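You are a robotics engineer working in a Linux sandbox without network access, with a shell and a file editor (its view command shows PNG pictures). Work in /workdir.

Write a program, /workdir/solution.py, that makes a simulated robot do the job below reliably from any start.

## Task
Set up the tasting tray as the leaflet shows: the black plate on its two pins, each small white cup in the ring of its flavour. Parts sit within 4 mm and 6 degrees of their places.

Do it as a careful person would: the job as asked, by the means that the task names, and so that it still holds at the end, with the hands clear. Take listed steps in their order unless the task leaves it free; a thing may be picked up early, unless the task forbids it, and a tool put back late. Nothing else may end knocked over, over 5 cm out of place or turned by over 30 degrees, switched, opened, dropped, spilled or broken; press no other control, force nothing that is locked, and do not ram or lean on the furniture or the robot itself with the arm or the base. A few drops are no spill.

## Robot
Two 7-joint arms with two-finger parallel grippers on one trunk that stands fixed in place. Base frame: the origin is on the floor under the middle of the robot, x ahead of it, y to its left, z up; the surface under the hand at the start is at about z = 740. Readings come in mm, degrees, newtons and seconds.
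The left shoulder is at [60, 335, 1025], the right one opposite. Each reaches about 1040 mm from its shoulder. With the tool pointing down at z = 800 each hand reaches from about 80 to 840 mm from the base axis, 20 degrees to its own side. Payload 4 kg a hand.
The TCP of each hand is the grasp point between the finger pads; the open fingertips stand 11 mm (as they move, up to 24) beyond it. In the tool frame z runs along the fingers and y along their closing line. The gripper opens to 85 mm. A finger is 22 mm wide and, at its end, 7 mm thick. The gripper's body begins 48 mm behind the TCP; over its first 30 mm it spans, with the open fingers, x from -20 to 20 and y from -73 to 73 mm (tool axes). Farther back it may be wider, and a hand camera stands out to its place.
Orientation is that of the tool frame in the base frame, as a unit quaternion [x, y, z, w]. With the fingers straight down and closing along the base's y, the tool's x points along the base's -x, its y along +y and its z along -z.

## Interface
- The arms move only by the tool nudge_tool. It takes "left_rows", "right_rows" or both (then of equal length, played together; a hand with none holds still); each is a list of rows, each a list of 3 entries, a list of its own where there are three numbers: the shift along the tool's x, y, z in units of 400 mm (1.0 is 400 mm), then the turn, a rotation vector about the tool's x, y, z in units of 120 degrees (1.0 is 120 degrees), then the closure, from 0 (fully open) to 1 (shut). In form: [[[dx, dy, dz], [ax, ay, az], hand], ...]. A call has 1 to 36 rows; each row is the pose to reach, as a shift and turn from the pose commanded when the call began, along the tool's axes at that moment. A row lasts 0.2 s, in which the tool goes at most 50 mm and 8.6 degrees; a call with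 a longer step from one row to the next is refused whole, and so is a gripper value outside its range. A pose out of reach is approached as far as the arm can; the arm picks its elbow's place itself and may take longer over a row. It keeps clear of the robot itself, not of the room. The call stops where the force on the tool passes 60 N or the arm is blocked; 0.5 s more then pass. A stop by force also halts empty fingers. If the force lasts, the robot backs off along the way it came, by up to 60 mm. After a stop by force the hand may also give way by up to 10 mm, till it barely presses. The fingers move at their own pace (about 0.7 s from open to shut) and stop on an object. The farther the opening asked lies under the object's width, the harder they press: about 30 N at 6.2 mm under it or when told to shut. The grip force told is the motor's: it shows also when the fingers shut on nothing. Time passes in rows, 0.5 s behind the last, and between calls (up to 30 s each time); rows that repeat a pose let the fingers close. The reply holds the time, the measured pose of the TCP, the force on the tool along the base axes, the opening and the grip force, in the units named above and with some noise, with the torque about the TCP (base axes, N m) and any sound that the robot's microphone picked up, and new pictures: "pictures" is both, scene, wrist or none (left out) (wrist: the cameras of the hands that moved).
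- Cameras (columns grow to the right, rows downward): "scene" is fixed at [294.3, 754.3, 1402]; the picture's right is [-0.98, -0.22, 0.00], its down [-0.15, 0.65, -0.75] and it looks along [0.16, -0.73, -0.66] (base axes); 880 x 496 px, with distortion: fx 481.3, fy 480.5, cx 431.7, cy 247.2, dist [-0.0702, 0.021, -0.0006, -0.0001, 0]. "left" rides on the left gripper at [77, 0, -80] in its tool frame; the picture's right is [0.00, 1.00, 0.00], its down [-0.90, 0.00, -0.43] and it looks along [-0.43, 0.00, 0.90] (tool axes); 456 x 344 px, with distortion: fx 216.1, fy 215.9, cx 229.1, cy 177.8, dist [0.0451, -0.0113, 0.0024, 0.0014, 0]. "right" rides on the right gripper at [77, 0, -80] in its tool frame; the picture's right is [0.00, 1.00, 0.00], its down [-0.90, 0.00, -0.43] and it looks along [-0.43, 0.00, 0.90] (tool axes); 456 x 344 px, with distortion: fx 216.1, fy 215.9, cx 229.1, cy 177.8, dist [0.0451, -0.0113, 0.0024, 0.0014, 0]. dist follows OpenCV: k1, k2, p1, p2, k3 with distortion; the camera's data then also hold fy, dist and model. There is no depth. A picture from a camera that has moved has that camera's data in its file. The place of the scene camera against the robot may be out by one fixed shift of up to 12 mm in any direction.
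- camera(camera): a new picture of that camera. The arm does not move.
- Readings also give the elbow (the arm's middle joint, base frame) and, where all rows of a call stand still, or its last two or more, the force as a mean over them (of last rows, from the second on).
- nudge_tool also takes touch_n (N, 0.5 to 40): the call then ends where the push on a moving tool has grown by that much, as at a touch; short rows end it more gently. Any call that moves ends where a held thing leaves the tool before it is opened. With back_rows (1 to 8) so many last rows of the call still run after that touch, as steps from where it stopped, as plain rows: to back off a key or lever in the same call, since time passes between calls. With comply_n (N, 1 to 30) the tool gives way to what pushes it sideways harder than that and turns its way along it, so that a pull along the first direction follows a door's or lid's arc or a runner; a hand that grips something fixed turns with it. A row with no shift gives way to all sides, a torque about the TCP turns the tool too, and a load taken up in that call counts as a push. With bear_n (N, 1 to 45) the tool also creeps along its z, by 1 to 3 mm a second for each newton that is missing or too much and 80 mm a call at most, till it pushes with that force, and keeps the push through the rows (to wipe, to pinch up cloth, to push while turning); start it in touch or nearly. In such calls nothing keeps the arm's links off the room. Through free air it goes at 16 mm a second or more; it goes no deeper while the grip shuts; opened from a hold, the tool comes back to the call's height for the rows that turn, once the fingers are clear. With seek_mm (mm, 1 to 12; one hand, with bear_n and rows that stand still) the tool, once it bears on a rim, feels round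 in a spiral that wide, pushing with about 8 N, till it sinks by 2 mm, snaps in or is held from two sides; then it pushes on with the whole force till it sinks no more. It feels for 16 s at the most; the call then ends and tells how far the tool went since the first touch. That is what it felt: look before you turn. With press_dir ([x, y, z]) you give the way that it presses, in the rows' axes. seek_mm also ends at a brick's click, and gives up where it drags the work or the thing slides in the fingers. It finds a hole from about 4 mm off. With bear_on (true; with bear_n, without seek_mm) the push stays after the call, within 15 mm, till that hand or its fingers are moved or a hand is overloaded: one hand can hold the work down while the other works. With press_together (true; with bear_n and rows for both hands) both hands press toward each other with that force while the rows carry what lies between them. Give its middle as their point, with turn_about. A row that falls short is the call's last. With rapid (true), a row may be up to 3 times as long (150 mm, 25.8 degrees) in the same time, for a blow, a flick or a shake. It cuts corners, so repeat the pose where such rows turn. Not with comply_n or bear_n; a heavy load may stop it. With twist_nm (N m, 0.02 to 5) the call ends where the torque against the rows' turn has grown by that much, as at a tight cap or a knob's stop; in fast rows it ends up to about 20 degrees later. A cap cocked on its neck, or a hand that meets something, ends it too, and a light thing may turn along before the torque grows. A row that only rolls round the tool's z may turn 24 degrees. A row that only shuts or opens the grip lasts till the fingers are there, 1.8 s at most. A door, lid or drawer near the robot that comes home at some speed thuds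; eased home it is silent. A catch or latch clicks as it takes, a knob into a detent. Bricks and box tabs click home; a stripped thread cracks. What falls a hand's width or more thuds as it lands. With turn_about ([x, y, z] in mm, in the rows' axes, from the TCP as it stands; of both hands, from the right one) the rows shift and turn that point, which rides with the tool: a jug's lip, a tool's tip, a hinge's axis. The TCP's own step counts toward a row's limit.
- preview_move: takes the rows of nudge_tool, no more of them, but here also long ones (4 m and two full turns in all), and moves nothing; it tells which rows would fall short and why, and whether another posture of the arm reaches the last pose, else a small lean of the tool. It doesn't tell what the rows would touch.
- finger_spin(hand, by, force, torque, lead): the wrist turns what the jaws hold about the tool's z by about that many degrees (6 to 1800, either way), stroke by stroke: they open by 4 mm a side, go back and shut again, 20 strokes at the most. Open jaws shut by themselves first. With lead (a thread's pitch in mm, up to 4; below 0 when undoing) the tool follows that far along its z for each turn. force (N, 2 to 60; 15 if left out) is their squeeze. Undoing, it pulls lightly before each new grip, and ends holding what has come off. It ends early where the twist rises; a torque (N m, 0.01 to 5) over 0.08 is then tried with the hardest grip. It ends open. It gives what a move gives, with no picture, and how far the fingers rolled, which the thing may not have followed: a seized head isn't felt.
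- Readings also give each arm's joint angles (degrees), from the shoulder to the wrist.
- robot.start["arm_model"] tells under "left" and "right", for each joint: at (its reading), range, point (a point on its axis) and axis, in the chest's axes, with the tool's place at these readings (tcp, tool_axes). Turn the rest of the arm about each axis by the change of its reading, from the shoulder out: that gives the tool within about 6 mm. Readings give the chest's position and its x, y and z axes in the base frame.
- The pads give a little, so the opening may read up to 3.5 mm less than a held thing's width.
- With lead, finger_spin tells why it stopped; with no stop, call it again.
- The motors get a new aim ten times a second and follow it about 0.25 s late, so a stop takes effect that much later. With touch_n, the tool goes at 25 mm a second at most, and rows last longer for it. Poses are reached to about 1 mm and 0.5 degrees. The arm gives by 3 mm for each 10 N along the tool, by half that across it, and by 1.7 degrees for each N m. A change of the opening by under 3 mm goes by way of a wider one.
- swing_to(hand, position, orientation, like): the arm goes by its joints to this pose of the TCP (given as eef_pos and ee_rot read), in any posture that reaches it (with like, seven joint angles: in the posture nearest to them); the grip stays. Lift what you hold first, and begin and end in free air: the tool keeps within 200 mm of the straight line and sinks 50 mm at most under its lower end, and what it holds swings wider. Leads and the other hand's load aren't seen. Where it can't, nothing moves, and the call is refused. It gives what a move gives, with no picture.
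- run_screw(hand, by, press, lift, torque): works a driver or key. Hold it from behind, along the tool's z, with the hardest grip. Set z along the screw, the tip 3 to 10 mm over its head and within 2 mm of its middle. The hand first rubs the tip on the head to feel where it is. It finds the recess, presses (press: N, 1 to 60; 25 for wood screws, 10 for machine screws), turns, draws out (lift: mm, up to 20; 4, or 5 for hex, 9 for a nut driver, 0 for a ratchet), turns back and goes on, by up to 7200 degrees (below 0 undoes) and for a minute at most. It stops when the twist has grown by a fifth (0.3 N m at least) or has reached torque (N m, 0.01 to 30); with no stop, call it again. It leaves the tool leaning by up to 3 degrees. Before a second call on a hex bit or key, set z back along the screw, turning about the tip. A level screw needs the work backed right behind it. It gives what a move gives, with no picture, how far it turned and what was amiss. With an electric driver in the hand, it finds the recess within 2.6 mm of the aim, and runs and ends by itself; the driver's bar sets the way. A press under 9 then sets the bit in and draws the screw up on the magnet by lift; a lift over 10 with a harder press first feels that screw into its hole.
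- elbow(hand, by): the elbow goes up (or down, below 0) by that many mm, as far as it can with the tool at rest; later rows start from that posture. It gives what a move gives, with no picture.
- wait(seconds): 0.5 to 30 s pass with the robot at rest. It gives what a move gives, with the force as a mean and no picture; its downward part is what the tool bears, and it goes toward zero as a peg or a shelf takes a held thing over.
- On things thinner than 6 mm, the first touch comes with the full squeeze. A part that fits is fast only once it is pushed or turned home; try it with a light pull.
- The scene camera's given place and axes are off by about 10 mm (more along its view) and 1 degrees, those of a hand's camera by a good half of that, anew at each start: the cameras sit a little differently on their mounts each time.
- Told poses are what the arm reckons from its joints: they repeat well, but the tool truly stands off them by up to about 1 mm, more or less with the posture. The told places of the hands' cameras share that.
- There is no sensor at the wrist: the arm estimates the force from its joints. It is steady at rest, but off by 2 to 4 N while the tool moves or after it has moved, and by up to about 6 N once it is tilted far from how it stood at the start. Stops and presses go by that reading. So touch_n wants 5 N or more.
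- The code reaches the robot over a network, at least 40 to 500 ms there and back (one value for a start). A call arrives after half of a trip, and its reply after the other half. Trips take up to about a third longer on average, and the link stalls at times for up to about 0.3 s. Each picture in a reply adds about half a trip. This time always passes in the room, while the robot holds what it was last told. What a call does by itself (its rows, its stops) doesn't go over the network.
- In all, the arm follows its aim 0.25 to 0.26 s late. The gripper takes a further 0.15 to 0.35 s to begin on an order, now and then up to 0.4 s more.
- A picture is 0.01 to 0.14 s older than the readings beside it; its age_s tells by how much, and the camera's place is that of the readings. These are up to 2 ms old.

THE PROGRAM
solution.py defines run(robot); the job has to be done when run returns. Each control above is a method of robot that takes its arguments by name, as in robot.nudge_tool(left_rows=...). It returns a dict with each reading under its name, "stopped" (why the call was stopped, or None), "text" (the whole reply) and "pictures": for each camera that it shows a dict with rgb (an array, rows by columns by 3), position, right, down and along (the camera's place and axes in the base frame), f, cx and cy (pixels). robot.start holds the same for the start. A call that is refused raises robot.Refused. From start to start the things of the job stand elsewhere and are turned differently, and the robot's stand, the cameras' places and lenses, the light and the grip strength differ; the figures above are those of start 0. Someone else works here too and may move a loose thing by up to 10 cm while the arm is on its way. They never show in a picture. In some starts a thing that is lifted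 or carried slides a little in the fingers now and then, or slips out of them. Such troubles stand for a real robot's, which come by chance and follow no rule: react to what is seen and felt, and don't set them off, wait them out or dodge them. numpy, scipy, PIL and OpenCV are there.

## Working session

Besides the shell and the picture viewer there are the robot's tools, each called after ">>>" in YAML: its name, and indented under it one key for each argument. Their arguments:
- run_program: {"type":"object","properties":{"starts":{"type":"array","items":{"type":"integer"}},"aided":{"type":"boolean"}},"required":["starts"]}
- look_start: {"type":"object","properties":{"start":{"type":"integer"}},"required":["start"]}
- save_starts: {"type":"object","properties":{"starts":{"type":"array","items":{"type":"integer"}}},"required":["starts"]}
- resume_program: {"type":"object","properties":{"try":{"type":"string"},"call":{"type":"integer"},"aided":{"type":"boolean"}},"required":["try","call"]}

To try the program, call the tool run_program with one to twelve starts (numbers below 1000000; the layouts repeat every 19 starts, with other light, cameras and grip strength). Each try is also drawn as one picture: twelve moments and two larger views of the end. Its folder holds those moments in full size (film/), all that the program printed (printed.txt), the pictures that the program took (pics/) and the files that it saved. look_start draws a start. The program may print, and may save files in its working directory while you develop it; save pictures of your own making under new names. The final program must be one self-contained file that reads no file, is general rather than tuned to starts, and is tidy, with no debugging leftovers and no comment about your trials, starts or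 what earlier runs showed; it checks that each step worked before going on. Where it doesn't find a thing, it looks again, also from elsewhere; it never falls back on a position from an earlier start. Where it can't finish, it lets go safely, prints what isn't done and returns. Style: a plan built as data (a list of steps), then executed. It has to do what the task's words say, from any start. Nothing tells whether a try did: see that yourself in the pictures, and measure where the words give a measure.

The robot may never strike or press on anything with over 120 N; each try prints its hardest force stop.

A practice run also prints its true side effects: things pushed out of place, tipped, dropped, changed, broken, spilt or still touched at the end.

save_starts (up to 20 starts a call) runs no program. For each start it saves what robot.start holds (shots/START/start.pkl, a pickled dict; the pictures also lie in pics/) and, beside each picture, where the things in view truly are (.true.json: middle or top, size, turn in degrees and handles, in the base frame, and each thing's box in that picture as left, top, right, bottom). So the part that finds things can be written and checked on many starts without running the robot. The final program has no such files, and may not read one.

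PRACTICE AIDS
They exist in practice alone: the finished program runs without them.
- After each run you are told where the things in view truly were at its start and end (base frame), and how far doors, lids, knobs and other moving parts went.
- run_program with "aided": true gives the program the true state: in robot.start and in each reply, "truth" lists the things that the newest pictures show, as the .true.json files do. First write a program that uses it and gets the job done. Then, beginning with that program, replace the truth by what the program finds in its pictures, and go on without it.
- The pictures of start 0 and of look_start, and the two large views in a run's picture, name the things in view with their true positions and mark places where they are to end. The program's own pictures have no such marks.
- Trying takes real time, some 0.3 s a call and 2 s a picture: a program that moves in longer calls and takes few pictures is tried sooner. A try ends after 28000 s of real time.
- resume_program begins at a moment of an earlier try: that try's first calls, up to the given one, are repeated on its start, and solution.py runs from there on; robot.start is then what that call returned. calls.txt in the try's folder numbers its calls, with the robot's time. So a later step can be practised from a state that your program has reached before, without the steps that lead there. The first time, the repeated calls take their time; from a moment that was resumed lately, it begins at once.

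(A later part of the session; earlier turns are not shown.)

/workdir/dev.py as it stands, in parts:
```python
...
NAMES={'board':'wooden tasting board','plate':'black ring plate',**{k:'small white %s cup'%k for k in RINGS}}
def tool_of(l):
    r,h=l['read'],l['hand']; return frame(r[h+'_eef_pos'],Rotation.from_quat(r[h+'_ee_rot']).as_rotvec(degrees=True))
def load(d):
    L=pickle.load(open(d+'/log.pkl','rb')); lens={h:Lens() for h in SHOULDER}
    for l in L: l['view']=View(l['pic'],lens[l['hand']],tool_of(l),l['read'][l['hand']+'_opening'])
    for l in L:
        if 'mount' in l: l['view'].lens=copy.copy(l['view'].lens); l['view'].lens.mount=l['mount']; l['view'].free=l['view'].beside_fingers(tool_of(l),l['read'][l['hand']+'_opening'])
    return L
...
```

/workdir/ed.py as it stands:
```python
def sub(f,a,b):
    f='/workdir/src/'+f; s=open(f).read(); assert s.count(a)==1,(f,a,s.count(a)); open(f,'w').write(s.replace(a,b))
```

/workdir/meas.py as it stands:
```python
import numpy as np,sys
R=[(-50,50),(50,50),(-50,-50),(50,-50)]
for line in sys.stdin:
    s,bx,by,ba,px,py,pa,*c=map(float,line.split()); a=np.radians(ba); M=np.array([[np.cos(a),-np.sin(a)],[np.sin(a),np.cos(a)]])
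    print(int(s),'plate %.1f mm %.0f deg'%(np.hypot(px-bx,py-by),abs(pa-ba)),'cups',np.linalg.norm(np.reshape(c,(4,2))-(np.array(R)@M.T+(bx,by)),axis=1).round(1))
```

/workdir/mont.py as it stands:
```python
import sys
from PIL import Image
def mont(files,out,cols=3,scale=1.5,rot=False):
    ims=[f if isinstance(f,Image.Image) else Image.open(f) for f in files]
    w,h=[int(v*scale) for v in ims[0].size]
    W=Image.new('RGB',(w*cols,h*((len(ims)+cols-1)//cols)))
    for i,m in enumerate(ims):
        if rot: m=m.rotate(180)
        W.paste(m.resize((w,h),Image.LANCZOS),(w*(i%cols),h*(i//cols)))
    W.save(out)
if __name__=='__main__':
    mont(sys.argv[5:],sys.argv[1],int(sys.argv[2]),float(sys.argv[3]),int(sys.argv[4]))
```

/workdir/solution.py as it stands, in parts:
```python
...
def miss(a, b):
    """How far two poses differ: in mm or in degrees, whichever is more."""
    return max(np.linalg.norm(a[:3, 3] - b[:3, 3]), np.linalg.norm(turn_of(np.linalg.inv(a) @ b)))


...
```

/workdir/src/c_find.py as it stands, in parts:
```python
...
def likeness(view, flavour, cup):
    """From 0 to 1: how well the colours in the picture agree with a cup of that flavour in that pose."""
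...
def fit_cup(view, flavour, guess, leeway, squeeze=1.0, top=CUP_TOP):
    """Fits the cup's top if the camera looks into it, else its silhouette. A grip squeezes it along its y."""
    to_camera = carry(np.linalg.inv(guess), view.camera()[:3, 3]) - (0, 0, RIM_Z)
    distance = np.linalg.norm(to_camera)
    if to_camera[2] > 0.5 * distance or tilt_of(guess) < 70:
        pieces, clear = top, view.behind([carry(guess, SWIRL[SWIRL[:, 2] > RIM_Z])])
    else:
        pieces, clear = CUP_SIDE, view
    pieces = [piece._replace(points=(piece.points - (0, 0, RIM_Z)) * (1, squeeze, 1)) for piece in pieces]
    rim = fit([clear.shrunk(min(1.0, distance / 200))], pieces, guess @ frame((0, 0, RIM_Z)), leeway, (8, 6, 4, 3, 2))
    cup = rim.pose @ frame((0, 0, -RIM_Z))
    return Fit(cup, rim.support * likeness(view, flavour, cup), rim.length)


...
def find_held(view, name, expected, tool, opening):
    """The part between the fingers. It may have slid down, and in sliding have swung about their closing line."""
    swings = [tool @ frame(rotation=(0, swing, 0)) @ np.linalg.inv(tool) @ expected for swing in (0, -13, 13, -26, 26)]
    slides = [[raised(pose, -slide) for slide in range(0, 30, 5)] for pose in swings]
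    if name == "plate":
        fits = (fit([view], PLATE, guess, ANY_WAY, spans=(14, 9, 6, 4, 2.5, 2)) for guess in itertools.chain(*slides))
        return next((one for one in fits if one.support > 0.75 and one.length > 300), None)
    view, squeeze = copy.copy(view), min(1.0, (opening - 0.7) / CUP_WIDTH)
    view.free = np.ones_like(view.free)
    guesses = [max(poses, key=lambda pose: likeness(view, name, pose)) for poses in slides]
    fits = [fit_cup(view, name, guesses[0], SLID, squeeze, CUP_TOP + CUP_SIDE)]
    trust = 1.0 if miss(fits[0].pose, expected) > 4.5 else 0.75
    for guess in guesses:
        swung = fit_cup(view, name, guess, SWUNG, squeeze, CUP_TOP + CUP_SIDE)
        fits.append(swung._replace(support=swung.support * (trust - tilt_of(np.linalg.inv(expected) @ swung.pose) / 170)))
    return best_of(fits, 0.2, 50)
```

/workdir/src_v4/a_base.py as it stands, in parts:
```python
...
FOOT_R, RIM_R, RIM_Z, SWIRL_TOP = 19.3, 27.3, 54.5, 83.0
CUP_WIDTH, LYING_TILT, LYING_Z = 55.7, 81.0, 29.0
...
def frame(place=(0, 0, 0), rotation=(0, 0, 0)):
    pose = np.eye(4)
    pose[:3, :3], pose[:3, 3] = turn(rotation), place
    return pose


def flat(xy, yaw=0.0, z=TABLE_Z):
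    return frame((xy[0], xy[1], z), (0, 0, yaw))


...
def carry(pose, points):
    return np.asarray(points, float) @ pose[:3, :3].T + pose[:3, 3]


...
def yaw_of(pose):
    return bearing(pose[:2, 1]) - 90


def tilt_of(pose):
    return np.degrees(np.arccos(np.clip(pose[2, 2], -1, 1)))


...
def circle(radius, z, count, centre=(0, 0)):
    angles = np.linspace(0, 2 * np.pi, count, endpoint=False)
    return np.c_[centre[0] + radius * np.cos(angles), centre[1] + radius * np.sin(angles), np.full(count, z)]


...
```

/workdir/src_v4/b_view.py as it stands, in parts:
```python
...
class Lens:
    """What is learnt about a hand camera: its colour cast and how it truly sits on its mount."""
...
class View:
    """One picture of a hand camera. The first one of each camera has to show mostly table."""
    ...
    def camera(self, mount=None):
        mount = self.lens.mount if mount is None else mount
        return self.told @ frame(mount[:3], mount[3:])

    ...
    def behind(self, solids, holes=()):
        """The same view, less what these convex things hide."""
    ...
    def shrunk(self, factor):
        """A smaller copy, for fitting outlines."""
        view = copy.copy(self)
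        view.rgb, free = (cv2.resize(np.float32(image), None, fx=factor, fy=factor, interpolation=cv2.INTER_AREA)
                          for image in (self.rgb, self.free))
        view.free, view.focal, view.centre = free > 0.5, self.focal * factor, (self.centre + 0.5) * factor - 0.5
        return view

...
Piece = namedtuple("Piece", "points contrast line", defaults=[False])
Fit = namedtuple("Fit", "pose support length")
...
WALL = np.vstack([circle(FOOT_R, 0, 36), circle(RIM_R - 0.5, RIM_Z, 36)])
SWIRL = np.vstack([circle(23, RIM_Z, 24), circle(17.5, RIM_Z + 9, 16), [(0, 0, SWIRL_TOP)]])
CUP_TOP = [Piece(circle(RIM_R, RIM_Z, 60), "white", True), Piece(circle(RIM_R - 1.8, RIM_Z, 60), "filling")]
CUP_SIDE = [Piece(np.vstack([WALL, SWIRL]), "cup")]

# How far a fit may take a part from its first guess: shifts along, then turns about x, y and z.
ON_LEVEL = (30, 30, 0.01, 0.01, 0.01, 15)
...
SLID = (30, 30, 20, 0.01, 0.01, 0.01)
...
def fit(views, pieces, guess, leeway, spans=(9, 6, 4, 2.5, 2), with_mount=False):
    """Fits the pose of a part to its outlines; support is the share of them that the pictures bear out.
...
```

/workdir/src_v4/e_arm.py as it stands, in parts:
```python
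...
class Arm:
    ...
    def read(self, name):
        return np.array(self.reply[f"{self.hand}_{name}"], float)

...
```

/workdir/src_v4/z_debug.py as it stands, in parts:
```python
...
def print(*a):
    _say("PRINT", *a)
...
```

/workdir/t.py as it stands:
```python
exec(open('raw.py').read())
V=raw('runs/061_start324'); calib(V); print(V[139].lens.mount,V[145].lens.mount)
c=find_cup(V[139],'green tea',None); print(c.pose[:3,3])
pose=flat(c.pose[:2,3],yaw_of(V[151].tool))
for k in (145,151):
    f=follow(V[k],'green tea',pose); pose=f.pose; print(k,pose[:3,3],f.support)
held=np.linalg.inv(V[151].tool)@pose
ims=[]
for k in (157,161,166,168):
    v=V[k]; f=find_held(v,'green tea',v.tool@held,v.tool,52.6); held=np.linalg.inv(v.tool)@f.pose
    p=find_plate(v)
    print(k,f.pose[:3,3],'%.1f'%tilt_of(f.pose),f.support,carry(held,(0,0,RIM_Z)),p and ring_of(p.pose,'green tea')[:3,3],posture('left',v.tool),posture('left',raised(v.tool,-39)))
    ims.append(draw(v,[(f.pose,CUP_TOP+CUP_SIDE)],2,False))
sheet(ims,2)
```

```bash
cd /workdir && cat > t9.py <<'E'
exec(open('dev.py').read())
from multiprocessing import Pool
cv2.setNumThreads(1)
cases=pickle.load(open('held.pkl','rb'))
def fc(view, flavour, guess, leeway, sq, pieces):
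    distance = np.linalg.norm(carry(np.linalg.inv(guess), view.camera()[:3, 3]) - (0, 0, RIM_Z))
    clear = view.behind([carry(guess, SWIRL[SWIRL[:, 2] > RIM_Z])])
    pieces = [piece._replace(points=(piece.points - (0, 0, RIM_Z)) * sq) for piece in pieces]
    rim = fit([clear.shrunk(min(1.0, distance / 200))], pieces, guess @ frame((0, 0, RIM_Z)), leeway, (8, 6, 4, 3, 2))
    cup = rim.pose @ frame((0, 0, -RIM_Z))
    return Fit(cup, rim.support * likeness(view, flavour, cup), rim.length)
LIP=[Piece(np.vstack([WALL,SWIRL,circle(RIM_R+1,RIM_Z,36)]),'cup')]
VAR=[(pn,p,b) for pn,p in (('top',CUP_TOP),('side',CUP_TOP+CUP_SIDE),('lip',CUP_TOP+LIP)) for b in (0,0.5,1)]
def one(c):
    out=[]; name=c['name']
    for l in c['pics'][::2]:
        t=l['truth'].get(NAMES[name])
        if not t or t['tilt']>1 or l['read'][l['hand']+'_grasp_force']<1: continue
        ln=Lens(); ln.white=c['white']; ln.mount=l['mount']; tool=tool_of(l); op=l['read'][l['hand']+'_opening']
        view=View(l['pic'],ln,tool,op); view.free=np.ones_like(view.free)
        tp=flat(t['centre'],yaw_of(tool),t['foot_top_z'][0]); s=min(1.0,(op-0.7)/CUP_WIDTH)
        row=[]
        for pn,p,b in VAR:
            f=fc(view,name,tp,SLID,(1+b*(1-s),s,1),p); row.append(np.r_[(np.linalg.inv(tp)@f.pose)[:3,3],f.support,op])
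        out.append(row)
    return out
with Pool(2) as p: R=np.array(sum(p.map(one,cases),[]))
for i,(pn,p,b) in enumerate(VAR):
    r=R[:,i]; print(pn,b,'x',np.percentile(r[:,0],[0,50,100]),'z',np.percentile(r[:,2],[0,5,50,95,100]),'z tight/loose %.1f %.1f'%(r[r[:,4]<53,2].mean(),r[r[:,4]>54,2].mean()),'s',np.percentile(r[:,3],[0,50]))
E
time python3 t9.py
```

```text
top 0 x [-3.47 -0.35  2.74] z [-1.42  0.32  1.68  2.95  3.54] z tight/loose 1.7 1.6 s [0.51 0.73]
top 0.5 x [-2.84  0.37  3.56] z [-0.94  0.28  1.33  2.5   2.88] z tight/loose 1.3 1.4 s [0.45 0.72]
top 1 x [-2.03  1.12  4.55] z [-3.03 -1.11  1.09  2.32  3.34] z tight/loose 0.9 1.1 s [0.33 0.69]
side 0 x [-3.83 -0.74  2.73] z [0.05 0.92 2.36 3.75 4.37] z tight/loose 2.4 2.2 s [0.39 0.56]
side 0.5 x [-2.98  0.08  3.51] z [0.08 0.73 1.91 3.3  4.03] z tight/loose 1.9 1.9 s [0.38 0.55]
side 1 x [-2.07  0.84  4.13] z [-1.39 -0.34  1.58  3.19  4.74] z tight/loose 1.5 1.6 s [0.36 0.52]
lip 0 x [-3.32 -0.52  2.74] z [0.09 0.75 1.74 2.79 3.3 ] z tight/loose 1.8 1.6 s [0.42 0.63]
lip 0.5 x [-2.71  0.3   3.48] z [-1.03  0.07  1.2   2.29  2.67] z tight/loose 1.1 1.3 s [0.41 0.62]
lip 1 x [-1.99  0.97  3.97] z [-2.93 -1.1   0.84  2.15  2.81] z tight/loose 0.6 1.0 s [0.38 0.59]
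real	1m20.079s
user	2m35.010s
sys	0m1.374s
```

```bash
cd /workdir && python3 - <<'E'
from ed import sub
sub('b_view.py','''CUP_SIDE = [Piece(np.vstack([WALL, SWIRL]), "cup")]
''','''CUP_SIDE = [Piece(np.vstack([WALL, SWIRL]), "cup")]
CUP_CLOSE_UP = CUP_TOP + [Piece(np.vstack([WALL, SWIRL, circle(RIM_R + 1, RIM_Z, 36)]), "cup")]
''')
s=open('src/c_find.py').read().replace('CUP_TOP + CUP_SIDE','CUP_CLOSE_UP').replace('* (1, squeeze, 1))','* (squeeze ** -0.5, squeeze, 1))')
open('src/c_find.py','w').write(s)
E
python3 t.py | cut -c1-80; python3 t8.py; python3 t3.py; awk 'length>132' src/[a-y]_*.py | wc -l; ./mk.sh
```

```text
[ 2.2   7.85 -2.27  0.02  0.07  0.47] [-0.73 -6.51  5.66  0.18  0.32 -0.27]
[ 622.92 -295.03  740.  ]
145 [ 622.14 -295.54  740.16] 0.7708391547364266
151 [ 622.15 -295.51  740.34] 0.7606370735347502
157 [ 629.42 -302.49  838.92] 11.3 0.6914121199746328 [-9.67  0.49  5.38] None (
161 [667.22 225.75 849.17] 11.2 0.6383909881349786 [-11.36   0.51   8.42] [658.3
166 [657.21 186.33 796.21] 10.9 0.6017056409957131 [-11.53   0.53   8.66] [658.2
168 [657.99 185.2  797.76] 11.4 0.6126480943905561 [-11.54   0.5    8.7 ] [658.3
runs/036_start14 40 green tea [1.9  0.31 6.87 0.   0.58]
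runs/036_start14 41 green tea [1.81 1.85 7.02 1.   0.47]
runs/036_start14 42 green tea [1.65 1.45 7.   1.   0.47]
runs/047_start198 43 chocolate [ 1.92  1.52 10.83  0.    0.42]
runs/047_start198 44 chocolate [ 1.61  1.7  10.68  0.    0.42]
runs/047_start198 45 chocolate [2.24 0.98 2.43 8.   0.43]
runs/022_start5 23 chocolate [ 1.94 -2.66 10.26  0.    0.48]
runs/022_start5 24 chocolate [ 2.04 -2.46 10.4   0.    0.45]
489
[[ 0.02 -2.66  0.    0.    0.4 ]
 [ 0.31  0.08  0.    0.    0.46]
 [ 1.09  1.19  0.26  0.    0.6 ]
 [ 2.23  2.13  1.31  1.    0.75]
 [ 2.91  2.91 10.89 10.    0.81]]
30.0 22 old [0.51 0.54 0.63] new [0.43 0.48 0.57] diff [1.84 2.98 3.56]
40.0 19 old [0.43 0.47 0.65] new [0.34 0.39 0.64] diff [ 2.78 10.62 11.4 ]
50.0 14 old [0.39 0.41 0.73] new [0.37 0.39 0.71] diff [ 2.18 11.4  11.78]
80.0 12 old [0.12 0.32 0.47] new [0.25 0.31 0.53] diff [ 1.17 15.13 23.1 ]
120.0 3 old [0.62 0.63 0.66] new [0.63 0.64 0.7 ] diff [ 0.32 10.75 13.36]
0
1169 solution.py
```

```bash
cd /workdir && python3 - <<'E'
s=open('t8.py').read().split('with Pool')[0]
s+='''
old=fit_cup; ims=[]
def fit_cup(view,n,g,lw,*a):
    r=old(view,n,g,lw,*a); print('   guess z %.1f'%carry(g,(0,0,RIM_Z))[2],'rim',carry(r.pose,(0,0,RIM_Z)),'tilt %.1f s%.2f l%d like %.2f'%(tilt_of(r.pose),r.support,r.length,likeness(view,n,r.pose)))
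    return r
for c in cases:
    if (c['d'],c['i']) in (('runs/036_start14',40),('runs/047_start198',43),('runs/022_start5',23)):
        c['pics']=c['pics'][:1]; print(c['pics'][0]['truth'][NAMES[c['name']]], tool_of(c['pics'][0])[2,3]-tool_of(c['first'])[2,3], tilt_of(tool_of(c['first']))); one(c)
'''
open('t10.py','w').write(s)
E
python3 t10.py
```

```text
{'name': 'small white green tea cup', 'centre': [736.0, -150.0, 886.0], 'size': [57.0, 57.0, 82.0], 'yaw': 150.0, 'tilt': 0, 'foot_top_z': [844.0, 927.0]} 108.79999999999995 150.07315165886246
   guess z 794.5 rim [ 733.74 -152.24  794.75] tilt 0.0 s0.54 l313 like 0.68
   guess z 903.5 rim [ 733.07 -151.66  898.  ] tilt 0.2 s0.56 l395 like 0.71
   guess z 903.5 rim [ 732.91 -151.55  899.  ] tilt 4.0 s0.56 l382 like 0.71
   guess z 904.1 rim [ 732.88 -151.56  899.07] tilt 3.9 s0.54 l400 like 0.71
   guess z 902.7 rim [ 732.92 -151.54  899.18] tilt 4.3 s0.57 l380 like 0.70
   guess z 904.3 rim [ 736.48 -149.04  897.02] tilt 35.6 s0.48 l342 like 0.71
   guess z 901.5 rim [ 732.96 -151.45  899.71] tilt 6.9 s0.60 l349 like 0.71
runs/036_start14 40 green tea [1.9  0.31 6.87 0.   0.58]
{'name': 'small white chocolate cup', 'centre': [445.0, 39.0, 872.0], 'size': [57.0, 57.0, 79.0], 'yaw': 136.0, 'tilt': 0, 'foot_top_z': [833.0, 912.0]} 97.79999999999995 170.1312300103806
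   guess z 794.5 rim [443.09  36.14 794.49] tilt 0.0 s0.42 l171 like 0.70
   guess z 882.3 rim [443.7   38.31 886.92] tilt 0.0 s0.41 l260 like 0.79
   guess z 882.3 rim [443.65  38.46 887.82] tilt 9.6 s0.43 l303 like 0.67
   guess z 882.5 rim [443.68  38.52 887.92] tilt 9.6 s0.44 l311 like 0.67
   guess z 871.6 rim [443.98  38.78 888.25] tilt 10.8 s0.45 l410 like 0.67
   guess z 882.4 rim [443.78  38.64 887.51] tilt 7.5 s0.43 l270 like 0.71
   guess z 865.6 rim [443.71  35.84 877.85] tilt 19.5 s0.28 l213 like 0.67
runs/047_start198 43 chocolate [ 1.92  1.52 10.83  0.    0.42]
```

```bash
cd /workdir && python3 - <<'E'
from ed import sub
sub('c_find.py','miss(fits[0].pose, expected) > 4.5','miss(fits[0].pose, expected) > 7')
E
python3 t.py | cut -c1-60; python3 t8.py; ./mk.sh; cp solution.py clean_v5.py; rm -rf src_v5; cp -r src src_v5
```

```text
[ 2.2   7.85 -2.27  0.02  0.07  0.47] [-0.73 -6.51  5.66  0.
[ 622.92 -295.03  740.  ]
145 [ 622.14 -295.54  740.16] 0.7708391547364266
151 [ 622.15 -295.51  740.34] 0.7606370735347502
157 [ 629.42 -302.49  838.92] 11.3 0.6914121199746328 [-9.67
161 [667.22 225.75 849.17] 11.2 0.6383909881349786 [-11.36  
166 [657.21 186.33 796.21] 10.9 0.6017056409957131 [-11.53  
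168 [657.99 185.2  797.76] 11.4 0.6126480943905561 [-11.54  
runs/047_start198 44 chocolate [ 1.78  1.62 11.1   0.    0.29]
runs/047_start198 45 chocolate [2.52 1.17 2.87 8.   0.43]
489
[[ 0.02 -4.72  0.    0.    0.29]
 [ 0.3  -0.01  0.    0.    0.46]
 [ 1.09  1.16  0.25  0.    0.6 ]
 [ 2.27  2.13  0.83  1.    0.75]
 [ 3.63  2.91 11.1  10.    0.81]]
1169 solution.py
```

>>> run_program:
  starts: [334,335,336,337,338,339,340,341,342,343,344,345]

```text
start 334: the program ran to its end; ended at 400 s after 173 calls; force stops 0; side effects: none; picture: runs/062_start334/film.png
truly, at the start (base frame, mm): wooden tasting board middle [667.0, 64.0, 767.0], turned -89.0 degrees; black ring plate middle [511.0, 357.0, 761.0], turned -71.0 degrees; small white chocolate cup middle [470.0, -29.0, 779.0], turned -49.0 degrees; small white strawberry cup middle [563.0, -145.0, 780.0], turned -96.0 degrees; small white green tea cup middle [402.0, -249.0, 781.0], turned 20.0 degrees; small white mango cup middle [747.0, -263.0, 782.0], turned -24.0 degrees; leaflet middle [912.0, 98.0, 873.0], turned -89.0 degrees
truly, at the end (base frame, mm): wooden tasting board middle [667.0, 64.0, 767.0], turned -89.0 degrees; black ring plate middle [667.0, 64.0, 801.0], turned -89.0 degrees; small white chocolate cup middle [717.0, 117.0, 795.0], turned -12.0 degrees; small white strawberry cup middle [718.0, 16.0, 796.0], turned -53.0 degrees; small white green tea cup middle [615.0, 113.0, 797.0], turned 66.0 degrees
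The tray is set.

start 335: the program ran to its end; ended at 341 s after 151 calls; force stops 0; side effects: none; picture: runs/062_start335/film.png
truly, at the start (base frame, mm): wooden tasting board middle [570.0, 222.0, 767.0], turned 85.0 degrees; black ring plate middle [594.0, 614.0, 761.0], turned 3.0 degrees; small white chocolate cup middle [525.0, -22.0, 779.0], turned 86.0 degrees; small white strawberry cup middle [376.0, 64.0, 780.0], turned -1.0 degrees; small white green tea cup middle [552.0, 61.0, 781.0], turned 159.0 degrees; small white mango cup middle [365.0, 318.0, 782.0], turned -50.0 degrees; spoon carton middle [870.0, -160.0, 770.0], turned -96.0 degrees; leaflet middle [855.0, 190.0, 873.0], turned -89.0 degrees
truly, at the end (base frame, mm): wooden tasting board middle [570.0, 222.0, 767.0], turned 85.0 degrees; black ring plate middle [571.0, 222.0, 801.0], turned 85.0 degrees; small white chocolate cup middle [516.0, 179.0, 795.0], turned -179.0 degrees; small white strawberry cup middle [526.0, 276.0, 796.0], turned -71.0 degrees; small white green tea cup middle [616.0, 168.0, 797.0], turned -128.0 degrees; small white mango cup middle [626.0, 268.0, 798.0], turned -54.0 degrees; black draw lever middle [554.0, -660.0, 812.0], turned -90.0 degrees; steel draw valve middle [490.0, -660.0, 770.0], turned -90.0 degrees; cream draw lever middle [554.0, -720.0, 812.0], turned -90.0 degrees; steel draw valve middle [490.0, -720.0, 770.0], turned -90.0 degrees; brown draw lever middle [554.0, -780.0, 812.0], turned -90.0 degrees; green drying board middle [490.0, -720.0, 750.0], turned -90.0 degrees; steel draw valve middle [490.0, -780.0, 770.0], turned -90.0 degrees
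The tray is set.

start 336: the program ran to its end; ended at 329 s after 159 calls; force stops 0; side effects: none; picture: runs/062_start336/film.png
truly, at the start (base frame, mm): wooden tasting board middle [414.0, 58.0, 767.0], turned 175.0 degrees; black ring plate middle [445.0, 335.0, 761.0], turned -177.0 degrees; small white chocolate cup middle [407.0, -128.0, 779.0], turned 52.0 degrees; small white strawberry cup middle [583.0, -118.0, 780.0], turned -154.0 degrees; small white green tea cup middle [678.0, -44.0, 781.0], turned 36.0 degrees; small white mango cup middle [404.0, -264.0, 782.0], turned -138.0 degrees
truly, at the end (base frame, mm): wooden tasting board middle [414.0, 58.0, 767.0], turned 175.0 degrees; black ring plate middle [415.0, 58.0, 801.0], turned 175.0 degrees; small white chocolate cup middle [460.0, 3.0, 795.0], turned 37.0 degrees; small white strawberry cup middle [361.0, 13.0, 796.0], turned 174.0 degrees; small white green tea cup middle [470.0, 104.0, 797.0], turned 77.0 degrees; small white mango cup middle [369.0, 113.0, 798.0], turned -71.0 degrees; black draw lever middle [554.0, -810.0, 812.0], turned -90.0 degrees
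The tray is set.

start 337: the program ran to its end; ended at 508 s after 211 calls; force stops 0; side effects: none; picture: runs/062_start337/film.png
truly, at the start (base frame, mm): wooden tasting board middle [553.0, 270.0, 767.0], turned 143.0 degrees; black ring plate middle [447.0, 573.0, 761.0], turned 12.0 degrees; small white chocolate cup middle [411.0, -88.0, 779.0], turned -112.0 degrees; small white strawberry cup middle [602.0, 48.0, 780.0], turned 3.0 degrees; small white green tea cup middle [736.0, -151.0, 781.0], turned 150.0 degrees; small white mango cup middle [717.0, -26.0, 782.0], turned -11.0 degrees
truly, at the end (base frame, mm): wooden tasting board middle [553.0, 270.0, 767.0], turned 143.0 degrees; black ring plate middle [553.0, 271.0, 801.0], turned 143.0 degrees; small white chocolate cup middle [563.0, 201.0, 795.0], turned 3.0 degrees; small white strawberry cup middle [485.0, 260.0, 796.0], turned 5.0 degrees; small white green tea cup middle [623.0, 281.0, 797.0], turned -134.0 degrees; small white mango cup middle [543.0, 342.0, 798.0], turned 73.0 degrees; black draw lever middle [554.0, -710.0, 812.0], turned -90.0 degrees; steel draw valve middle [490.0, -710.0, 770.0], turned -90.0 degrees; cream draw lever middle [554.0, -770.0, 812.0], turned -90.0 degrees; steel draw valve middle [490.0, -770.0, 770.0], turned -90.0 degrees; green drying board middle [490.0, -770.0, 750.0], turned -90.0 degrees; brown draw lever middle [554.0, -830.0, 812.0], turned -90.0 degrees
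put the strawberry cup in its ring: it is no longer safely in the fingers
put the green tea cup in its ring: it has moved
put the green tea cup in its ring: the left arm was stopped: stopped in row 13 (left hand): the held thing left the tool; the commanded pose is now the measured one
The tray is set.

start 338: the program ran to its end; ended at 323 s after 155 calls; force stops 0; side effects: none; picture: runs/062_start338/film.png
truly, at the start (base frame, mm): wooden tasting board middle [453.0, 70.0, 767.0], turned -175.0 degrees; black ring plate middle [553.0, 385.0, 761.0], turned -85.0 degrees; small white chocolate cup middle [646.0, -100.0, 779.0], turned -163.0 degrees; small white strawberry cup middle [515.0, -137.0, 780.0], turned 77.0 degrees; small white green tea cup middle [640.0, 95.0, 781.0], turned 162.0 degrees; small white mango cup middle [680.0, 185.0, 782.0], turned -86.0 degrees; leaflet middle [846.0, 60.0, 873.0], turned -95.0 degrees; spoon carton middle [870.0, -310.0, 770.0], turned -96.0 degrees
truly, at the end (base frame, mm): wooden tasting board middle [453.0, 70.0, 767.0], turned -175.0 degrees; black ring plate middle [453.0, 70.0, 801.0], turned -176.0 degrees; small white chocolate cup middle [507.0, 24.0, 795.0], turned -79.0 degrees; small white strawberry cup middle [407.0, 18.0, 796.0], turned 53.0 degrees; small white green tea cup middle [500.0, 123.0, 797.0], turned 24.0 degrees; small white mango cup middle [399.0, 115.0, 798.0], turned -160.0 degrees; black draw lever middle [554.0, -810.0, 812.0], turned -90.0 degrees
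put the chocolate cup in its ring: the right arm was stopped: stopped in row 15 (right hand): the held thing left the tool; the commanded pose is now the measured one
The tray is set.

start 339: the program ran to its end; ended at 402 s after 159 calls; force stops 0; side effects: none; picture: runs/062_start339/film.png
truly, at the start (base frame, mm): wooden tasting board middle [578.0, 212.0, 767.0], turned 128.0 degrees; black ring plate middle [715.0, 532.0, 761.0], turned -16.0 degrees; small white chocolate cup middle [606.0, 19.0, 779.0], turned 19.0 degrees; small white strawberry cup middle [574.0, -121.0, 780.0], turned -178.0 degrees; small white green tea cup middle [747.0, -229.0, 781.0], turned 170.0 degrees; small white mango cup middle [372.0, 0.0, 782.0], turned -64.0 degrees
truly, at the end (base frame, mm): wooden tasting board middle [578.0, 212.0, 767.0], turned 128.0 degrees; black ring plate middle [578.0, 211.0, 801.0], turned 128.0 degrees; small white chocolate cup middle [570.0, 141.0, 795.0], turned 112.0 degrees; small white strawberry cup middle [509.0, 220.0, 796.0], turned 169.0 degrees; small white green tea cup middle [649.0, 205.0, 797.0], turned -149.0 degrees; small white mango cup middle [586.0, 283.0, 798.0], turned 26.0 degrees; black draw lever middle [604.0, -760.0, 812.0], turned -90.0 degrees; steel draw valve middle [540.0, -760.0, 770.0], turned -90.0 degrees; cream draw lever middle [604.0, -820.0, 812.0], turned -90.0 degrees
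The tray is set.

start 340: the program ran to its end; ended at 338 s after 163 calls; force stops 0; side effects: none; picture: runs/062_start340/film.png
truly, at the start (base frame, mm): wooden tasting board middle [550.0, 160.0, 767.0], turned -90.0 degrees; black ring plate middle [464.0, 455.0, 761.0], turned -70.0 degrees; small white chocolate cup middle [603.0, -4.0, 779.0], turned 69.0 degrees; small white strawberry cup middle [641.0, -238.0, 780.0], turned 142.0 degrees; small white green tea cup middle [570.0, -110.0, 781.0], turned -132.0 degrees; small white mango cup middle [366.0, 99.0, 782.0], turned -51.0 degrees
truly, at the end (base frame, mm): wooden tasting board middle [550.0, 160.0, 767.0], turned -90.0 degrees; black ring plate middle [551.0, 160.0, 801.0], turned -90.0 degrees; small white chocolate cup middle [600.0, 211.0, 795.0], turned 164.0 degrees; small white strawberry cup middle [600.0, 111.0, 796.0], turned -138.0 degrees; small white green tea cup middle [501.0, 209.0, 797.0], turned -108.0 degrees; small white mango cup middle [501.0, 110.0, 798.0], turned -27.0 degrees; black draw lever middle [554.0, -760.0, 812.0], turned -90.0 degrees; steel draw valve middle [490.0, -760.0, 770.0], turned -90.0 degrees; cream draw lever middle [554.0, -820.0, 812.0], turned -90.0 degrees
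The tray is set.

start 341: the program ran to its end; ended at 469 s after 203 calls; force stops 0; side effects: none; picture: runs/062_start341/film.png
truly, at the start (base frame, mm): wooden tasting board middle [590.0, 144.0, 767.0], turned -10.0 degrees; black ring plate middle [719.0, 443.0, 761.0], turned 32.0 degrees; small white chocolate cup middle [491.0, -34.0, 779.0], turned -64.0 degrees; small white strawberry cup middle [607.0, -209.0, 780.0], turned -170.0 degrees; small white green tea cup middle [728.0, -155.0, 781.0], turned -17.0 degrees; small white mango cup middle [643.0, -66.0, 782.0], turned -79.0 degrees
truly, at the end (base frame, mm): wooden tasting board middle [590.0, 144.0, 767.0], turned -10.0 degrees; black ring plate middle [591.0, 144.0, 801.0], turned -10.0 degrees; small white chocolate cup middle [551.0, 203.0, 795.0], turned -97.0 degrees; small white strawberry cup middle [648.0, 186.0, 796.0], turned -168.0 degrees; small white green tea cup middle [532.0, 103.0, 797.0], turned 53.0 degrees; small white mango cup middle [631.0, 86.0, 798.0], turned 30.0 degrees
put the strawberry cup in its ring: the left arm was stopped: stopped in row 8 (left hand): the held thing left the tool; the commanded pose is now the measured one
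put the mango cup in its ring: the right arm was stopped: stopped in row 10 (right hand): the held thing left the tool; the commanded pose is now the measured one
The tray is set.

start 342: the program ran to its end; ended at 318 s after 159 calls; force stops 0; side effects: none; picture: runs/062_start342/film.png
truly, at the start (base frame, mm): wooden tasting board middle [419.0, 30.0, 767.0], turned -14.0 degrees; black ring plate middle [525.0, 356.0, 761.0], turned 97.0 degrees; small white chocolate cup middle [524.0, -156.0, 779.0], turned -102.0 degrees; small white strawberry cup middle [355.0, -205.0, 780.0], turned 114.0 degrees; small white green tea cup middle [631.0, -157.0, 781.0], turned 115.0 degrees; small white mango cup middle [658.0, 27.0, 782.0], turned 74.0 degrees
truly, at the end (base frame, mm): wooden tasting board middle [419.0, 30.0, 767.0], turned -14.0 degrees; black ring plate middle [419.0, 30.0, 801.0], turned -15.0 degrees; small white chocolate cup middle [382.0, 91.0, 795.0], turned 13.0 degrees; small white strawberry cup middle [479.0, 66.0, 796.0], turned 156.0 degrees; small white green tea cup middle [358.0, -5.0, 797.0], turned 158.0 degrees; small white mango cup middle [454.0, -30.0, 798.0], turned 117.0 degrees; black draw lever middle [554.0, -810.0, 812.0], turned -90.0 degrees
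The tray is set.

start 343: the program ran to its end; ended at 437 s after 169 calls; force stops 0; side effects: none; picture: runs/062_start343/film.png
truly, at the start (base frame, mm): wooden tasting board middle [684.0, 129.0, 767.0], turned -115.0 degrees; black ring plate middle [610.0, 473.0, 761.0], turned -8.0 degrees; small white chocolate cup middle [481.0, 117.0, 779.0], turned -93.0 degrees; small white strawberry cup middle [724.0, -246.0, 780.0], turned -29.0 degrees; small white green tea cup middle [623.0, -296.0, 781.0], turned -168.0 degrees; small white mango cup middle [788.0, -119.0, 782.0], turned -151.0 degrees
truly, at the end (base frame, mm): wooden tasting board middle [684.0, 129.0, 767.0], turned -115.0 degrees; black ring plate middle [684.0, 130.0, 801.0], turned -115.0 degrees; small white chocolate cup middle [750.0, 155.0, 795.0], turned -75.0 degrees; small white strawberry cup middle [708.0, 64.0, 796.0], turned 18.0 degrees; small white green tea cup middle [660.0, 195.0, 797.0], turned 142.0 degrees; small white mango cup middle [618.0, 106.0, 798.0], turned -100.0 degrees
The tray is set.

start 344: the program ran to its end; ended at 318 s after 159 calls; force stops 0; side effects: none; picture: runs/062_start344/film.png
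truly, at the start (base frame, mm): wooden tasting board middle [546.0, 241.0, 767.0], turned -11.0 degrees; black ring plate middle [651.0, 521.0, 761.0], turned -2.0 degrees; small white chocolate cup middle [752.0, -187.0, 779.0], turned 154.0 degrees; small white strawberry cup middle [592.0, 10.0, 780.0], turned -3.0 degrees; small white green tea cup middle [769.0, 39.0, 781.0], turned -104.0 degrees; small white mango cup middle [768.0, 236.0, 782.0], turned 134.0 degrees
truly, at the end (base frame, mm): wooden tasting board middle [546.0, 241.0, 767.0], turned -11.0 degrees; black ring plate middle [546.0, 241.0, 801.0], turned -12.0 degrees; small white chocolate cup middle [508.0, 300.0, 795.0], turned -149.0 degrees; small white strawberry cup middle [607.0, 280.0, 796.0], turned 29.0 degrees; small white green tea cup middle [488.0, 202.0, 797.0], turned 160.0 degrees; small white mango cup middle [586.0, 181.0, 798.0], turned 43.0 degrees; black draw lever middle [654.0, -710.0, 812.0], turned -90.0 degrees; steel draw valve middle [590.0, -710.0, 770.0], turned -90.0 degrees; cream draw lever middle [654.0, -770.0, 812.0], turned -90.0 degrees; steel draw valve middle [590.0, -770.0, 770.0], turned -90.0 degrees
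The tray is set.

start 345: the program ran to its end; ended at 381 s after 162 calls; force stops 0; side effects: none; picture: runs/062_start345/film.png
truly, at the start (base frame, mm): wooden tasting board middle [430.0, 11.0, 767.0], turned 84.0 degrees; black ring plate middle [536.0, 292.0, 761.0], turned 56.0 degrees; small white chocolate cup middle [752.0, -217.0, 779.0], turned 172.0 degrees; small white strawberry cup middle [318.0, -156.0, 780.0], turned -149.0 degrees; small white green tea cup middle [510.0, -301.0, 781.0], turned -109.0 degrees; small white mango cup middle [658.0, -55.0, 782.0], turned 135.0 degrees
truly, at the end (base frame, mm): wooden tasting board middle [430.0, 11.0, 767.0], turned 84.0 degrees; black ring plate middle [430.0, 10.0, 801.0], turned 84.0 degrees; small white chocolate cup middle [375.0, -34.0, 795.0], turned -166.0 degrees; small white strawberry cup middle [386.0, 65.0, 796.0], turned -162.0 degrees; small white green tea cup middle [475.0, -45.0, 797.0], turned -130.0 degrees; small white mango cup middle [485.0, 55.0, 798.0], turned -162.0 degrees
put the chocolate cup in its ring: it has moved
The tray is set.
```

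```bash
cd /workdir && python3 meas.py <<'E'
334 667 64 -89 667 64 -89 717 117 718 16 615 113 nan nan
335 570 222 85 571 222 85 516 179 526 276 616 168 626 268
336 414 58 175 415 58 175 460 3 361 13 470 104 369 113
337 553 270 143 553 271 143 563 201 485 260 623 281 543 342
338 453 70 -175 453 70 -176 507 24 407 18 500 123 399 115
339 578 212 128 578 211 128 570 141 509 220 649 205 586 283
340 550 160 -90 551 160 -90 600 211 600 111 501 209 501 110
341 590 144 -10 591 144 -10 551 203 648 186 532 103 631 86
342 419 30 -14 419 30 -15 382 91 479 66 358 -5 454 -30
343 684 129 -115 684 130 -115 750 155 708 64 660 195 618 106
344 546 241 -11 546 241 -12 508 300 607 280 488 202 586 181
345 430 11 84 430 10 84 375 -34 386 65 475 -45 485 55
E
python3 mont.py o.png 4 0.85 0 $(for d in runs/062_*; do ls $d/pics/*.png | tail -4 | head -1; done); Q=runs/062_start337/pics; python3 mont.py o2.png 7 0.5 0 $(ls $Q/*.png | tail -n +29 | head -35)
```

```text
334 plate 0.0 mm 0 deg cups [2.3 1.1 1.1 nan]
335 plate 1.0 mm 0 deg cups [2.5 1.5 0.6 1.9]
336 plate 1.0 mm 0 deg cups [1.  1.3 1.9 0.9]
337 plate 1.0 mm 0 deg cups [1.  2.  1.2 2. ]
338 plate 0.0 mm 1 deg cups [0.6 2.2 1.9 0.5]
339 plate 1.0 mm 0 deg cups [1.  1.3 1.8 1. ]
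340 plate 1.0 mm 0 deg cups [1.  1.  1.4 1. ]
341 plate 1.0 mm 0 deg cups [1.9 1.4 0.4 0.4]
342 plate 0.0 mm 1 deg cups [0.7 0.7 1.5 1.5]
343 plate 1.0 mm 0 deg cups [1.9 1.5 0.5 1.3]
344 plate 0.0 mm 1 deg cups [1.6 2.4 0.8 1.5]
345 plate 1.0 mm 0 deg cups [0.5 1.1 1.2 0.5]
```

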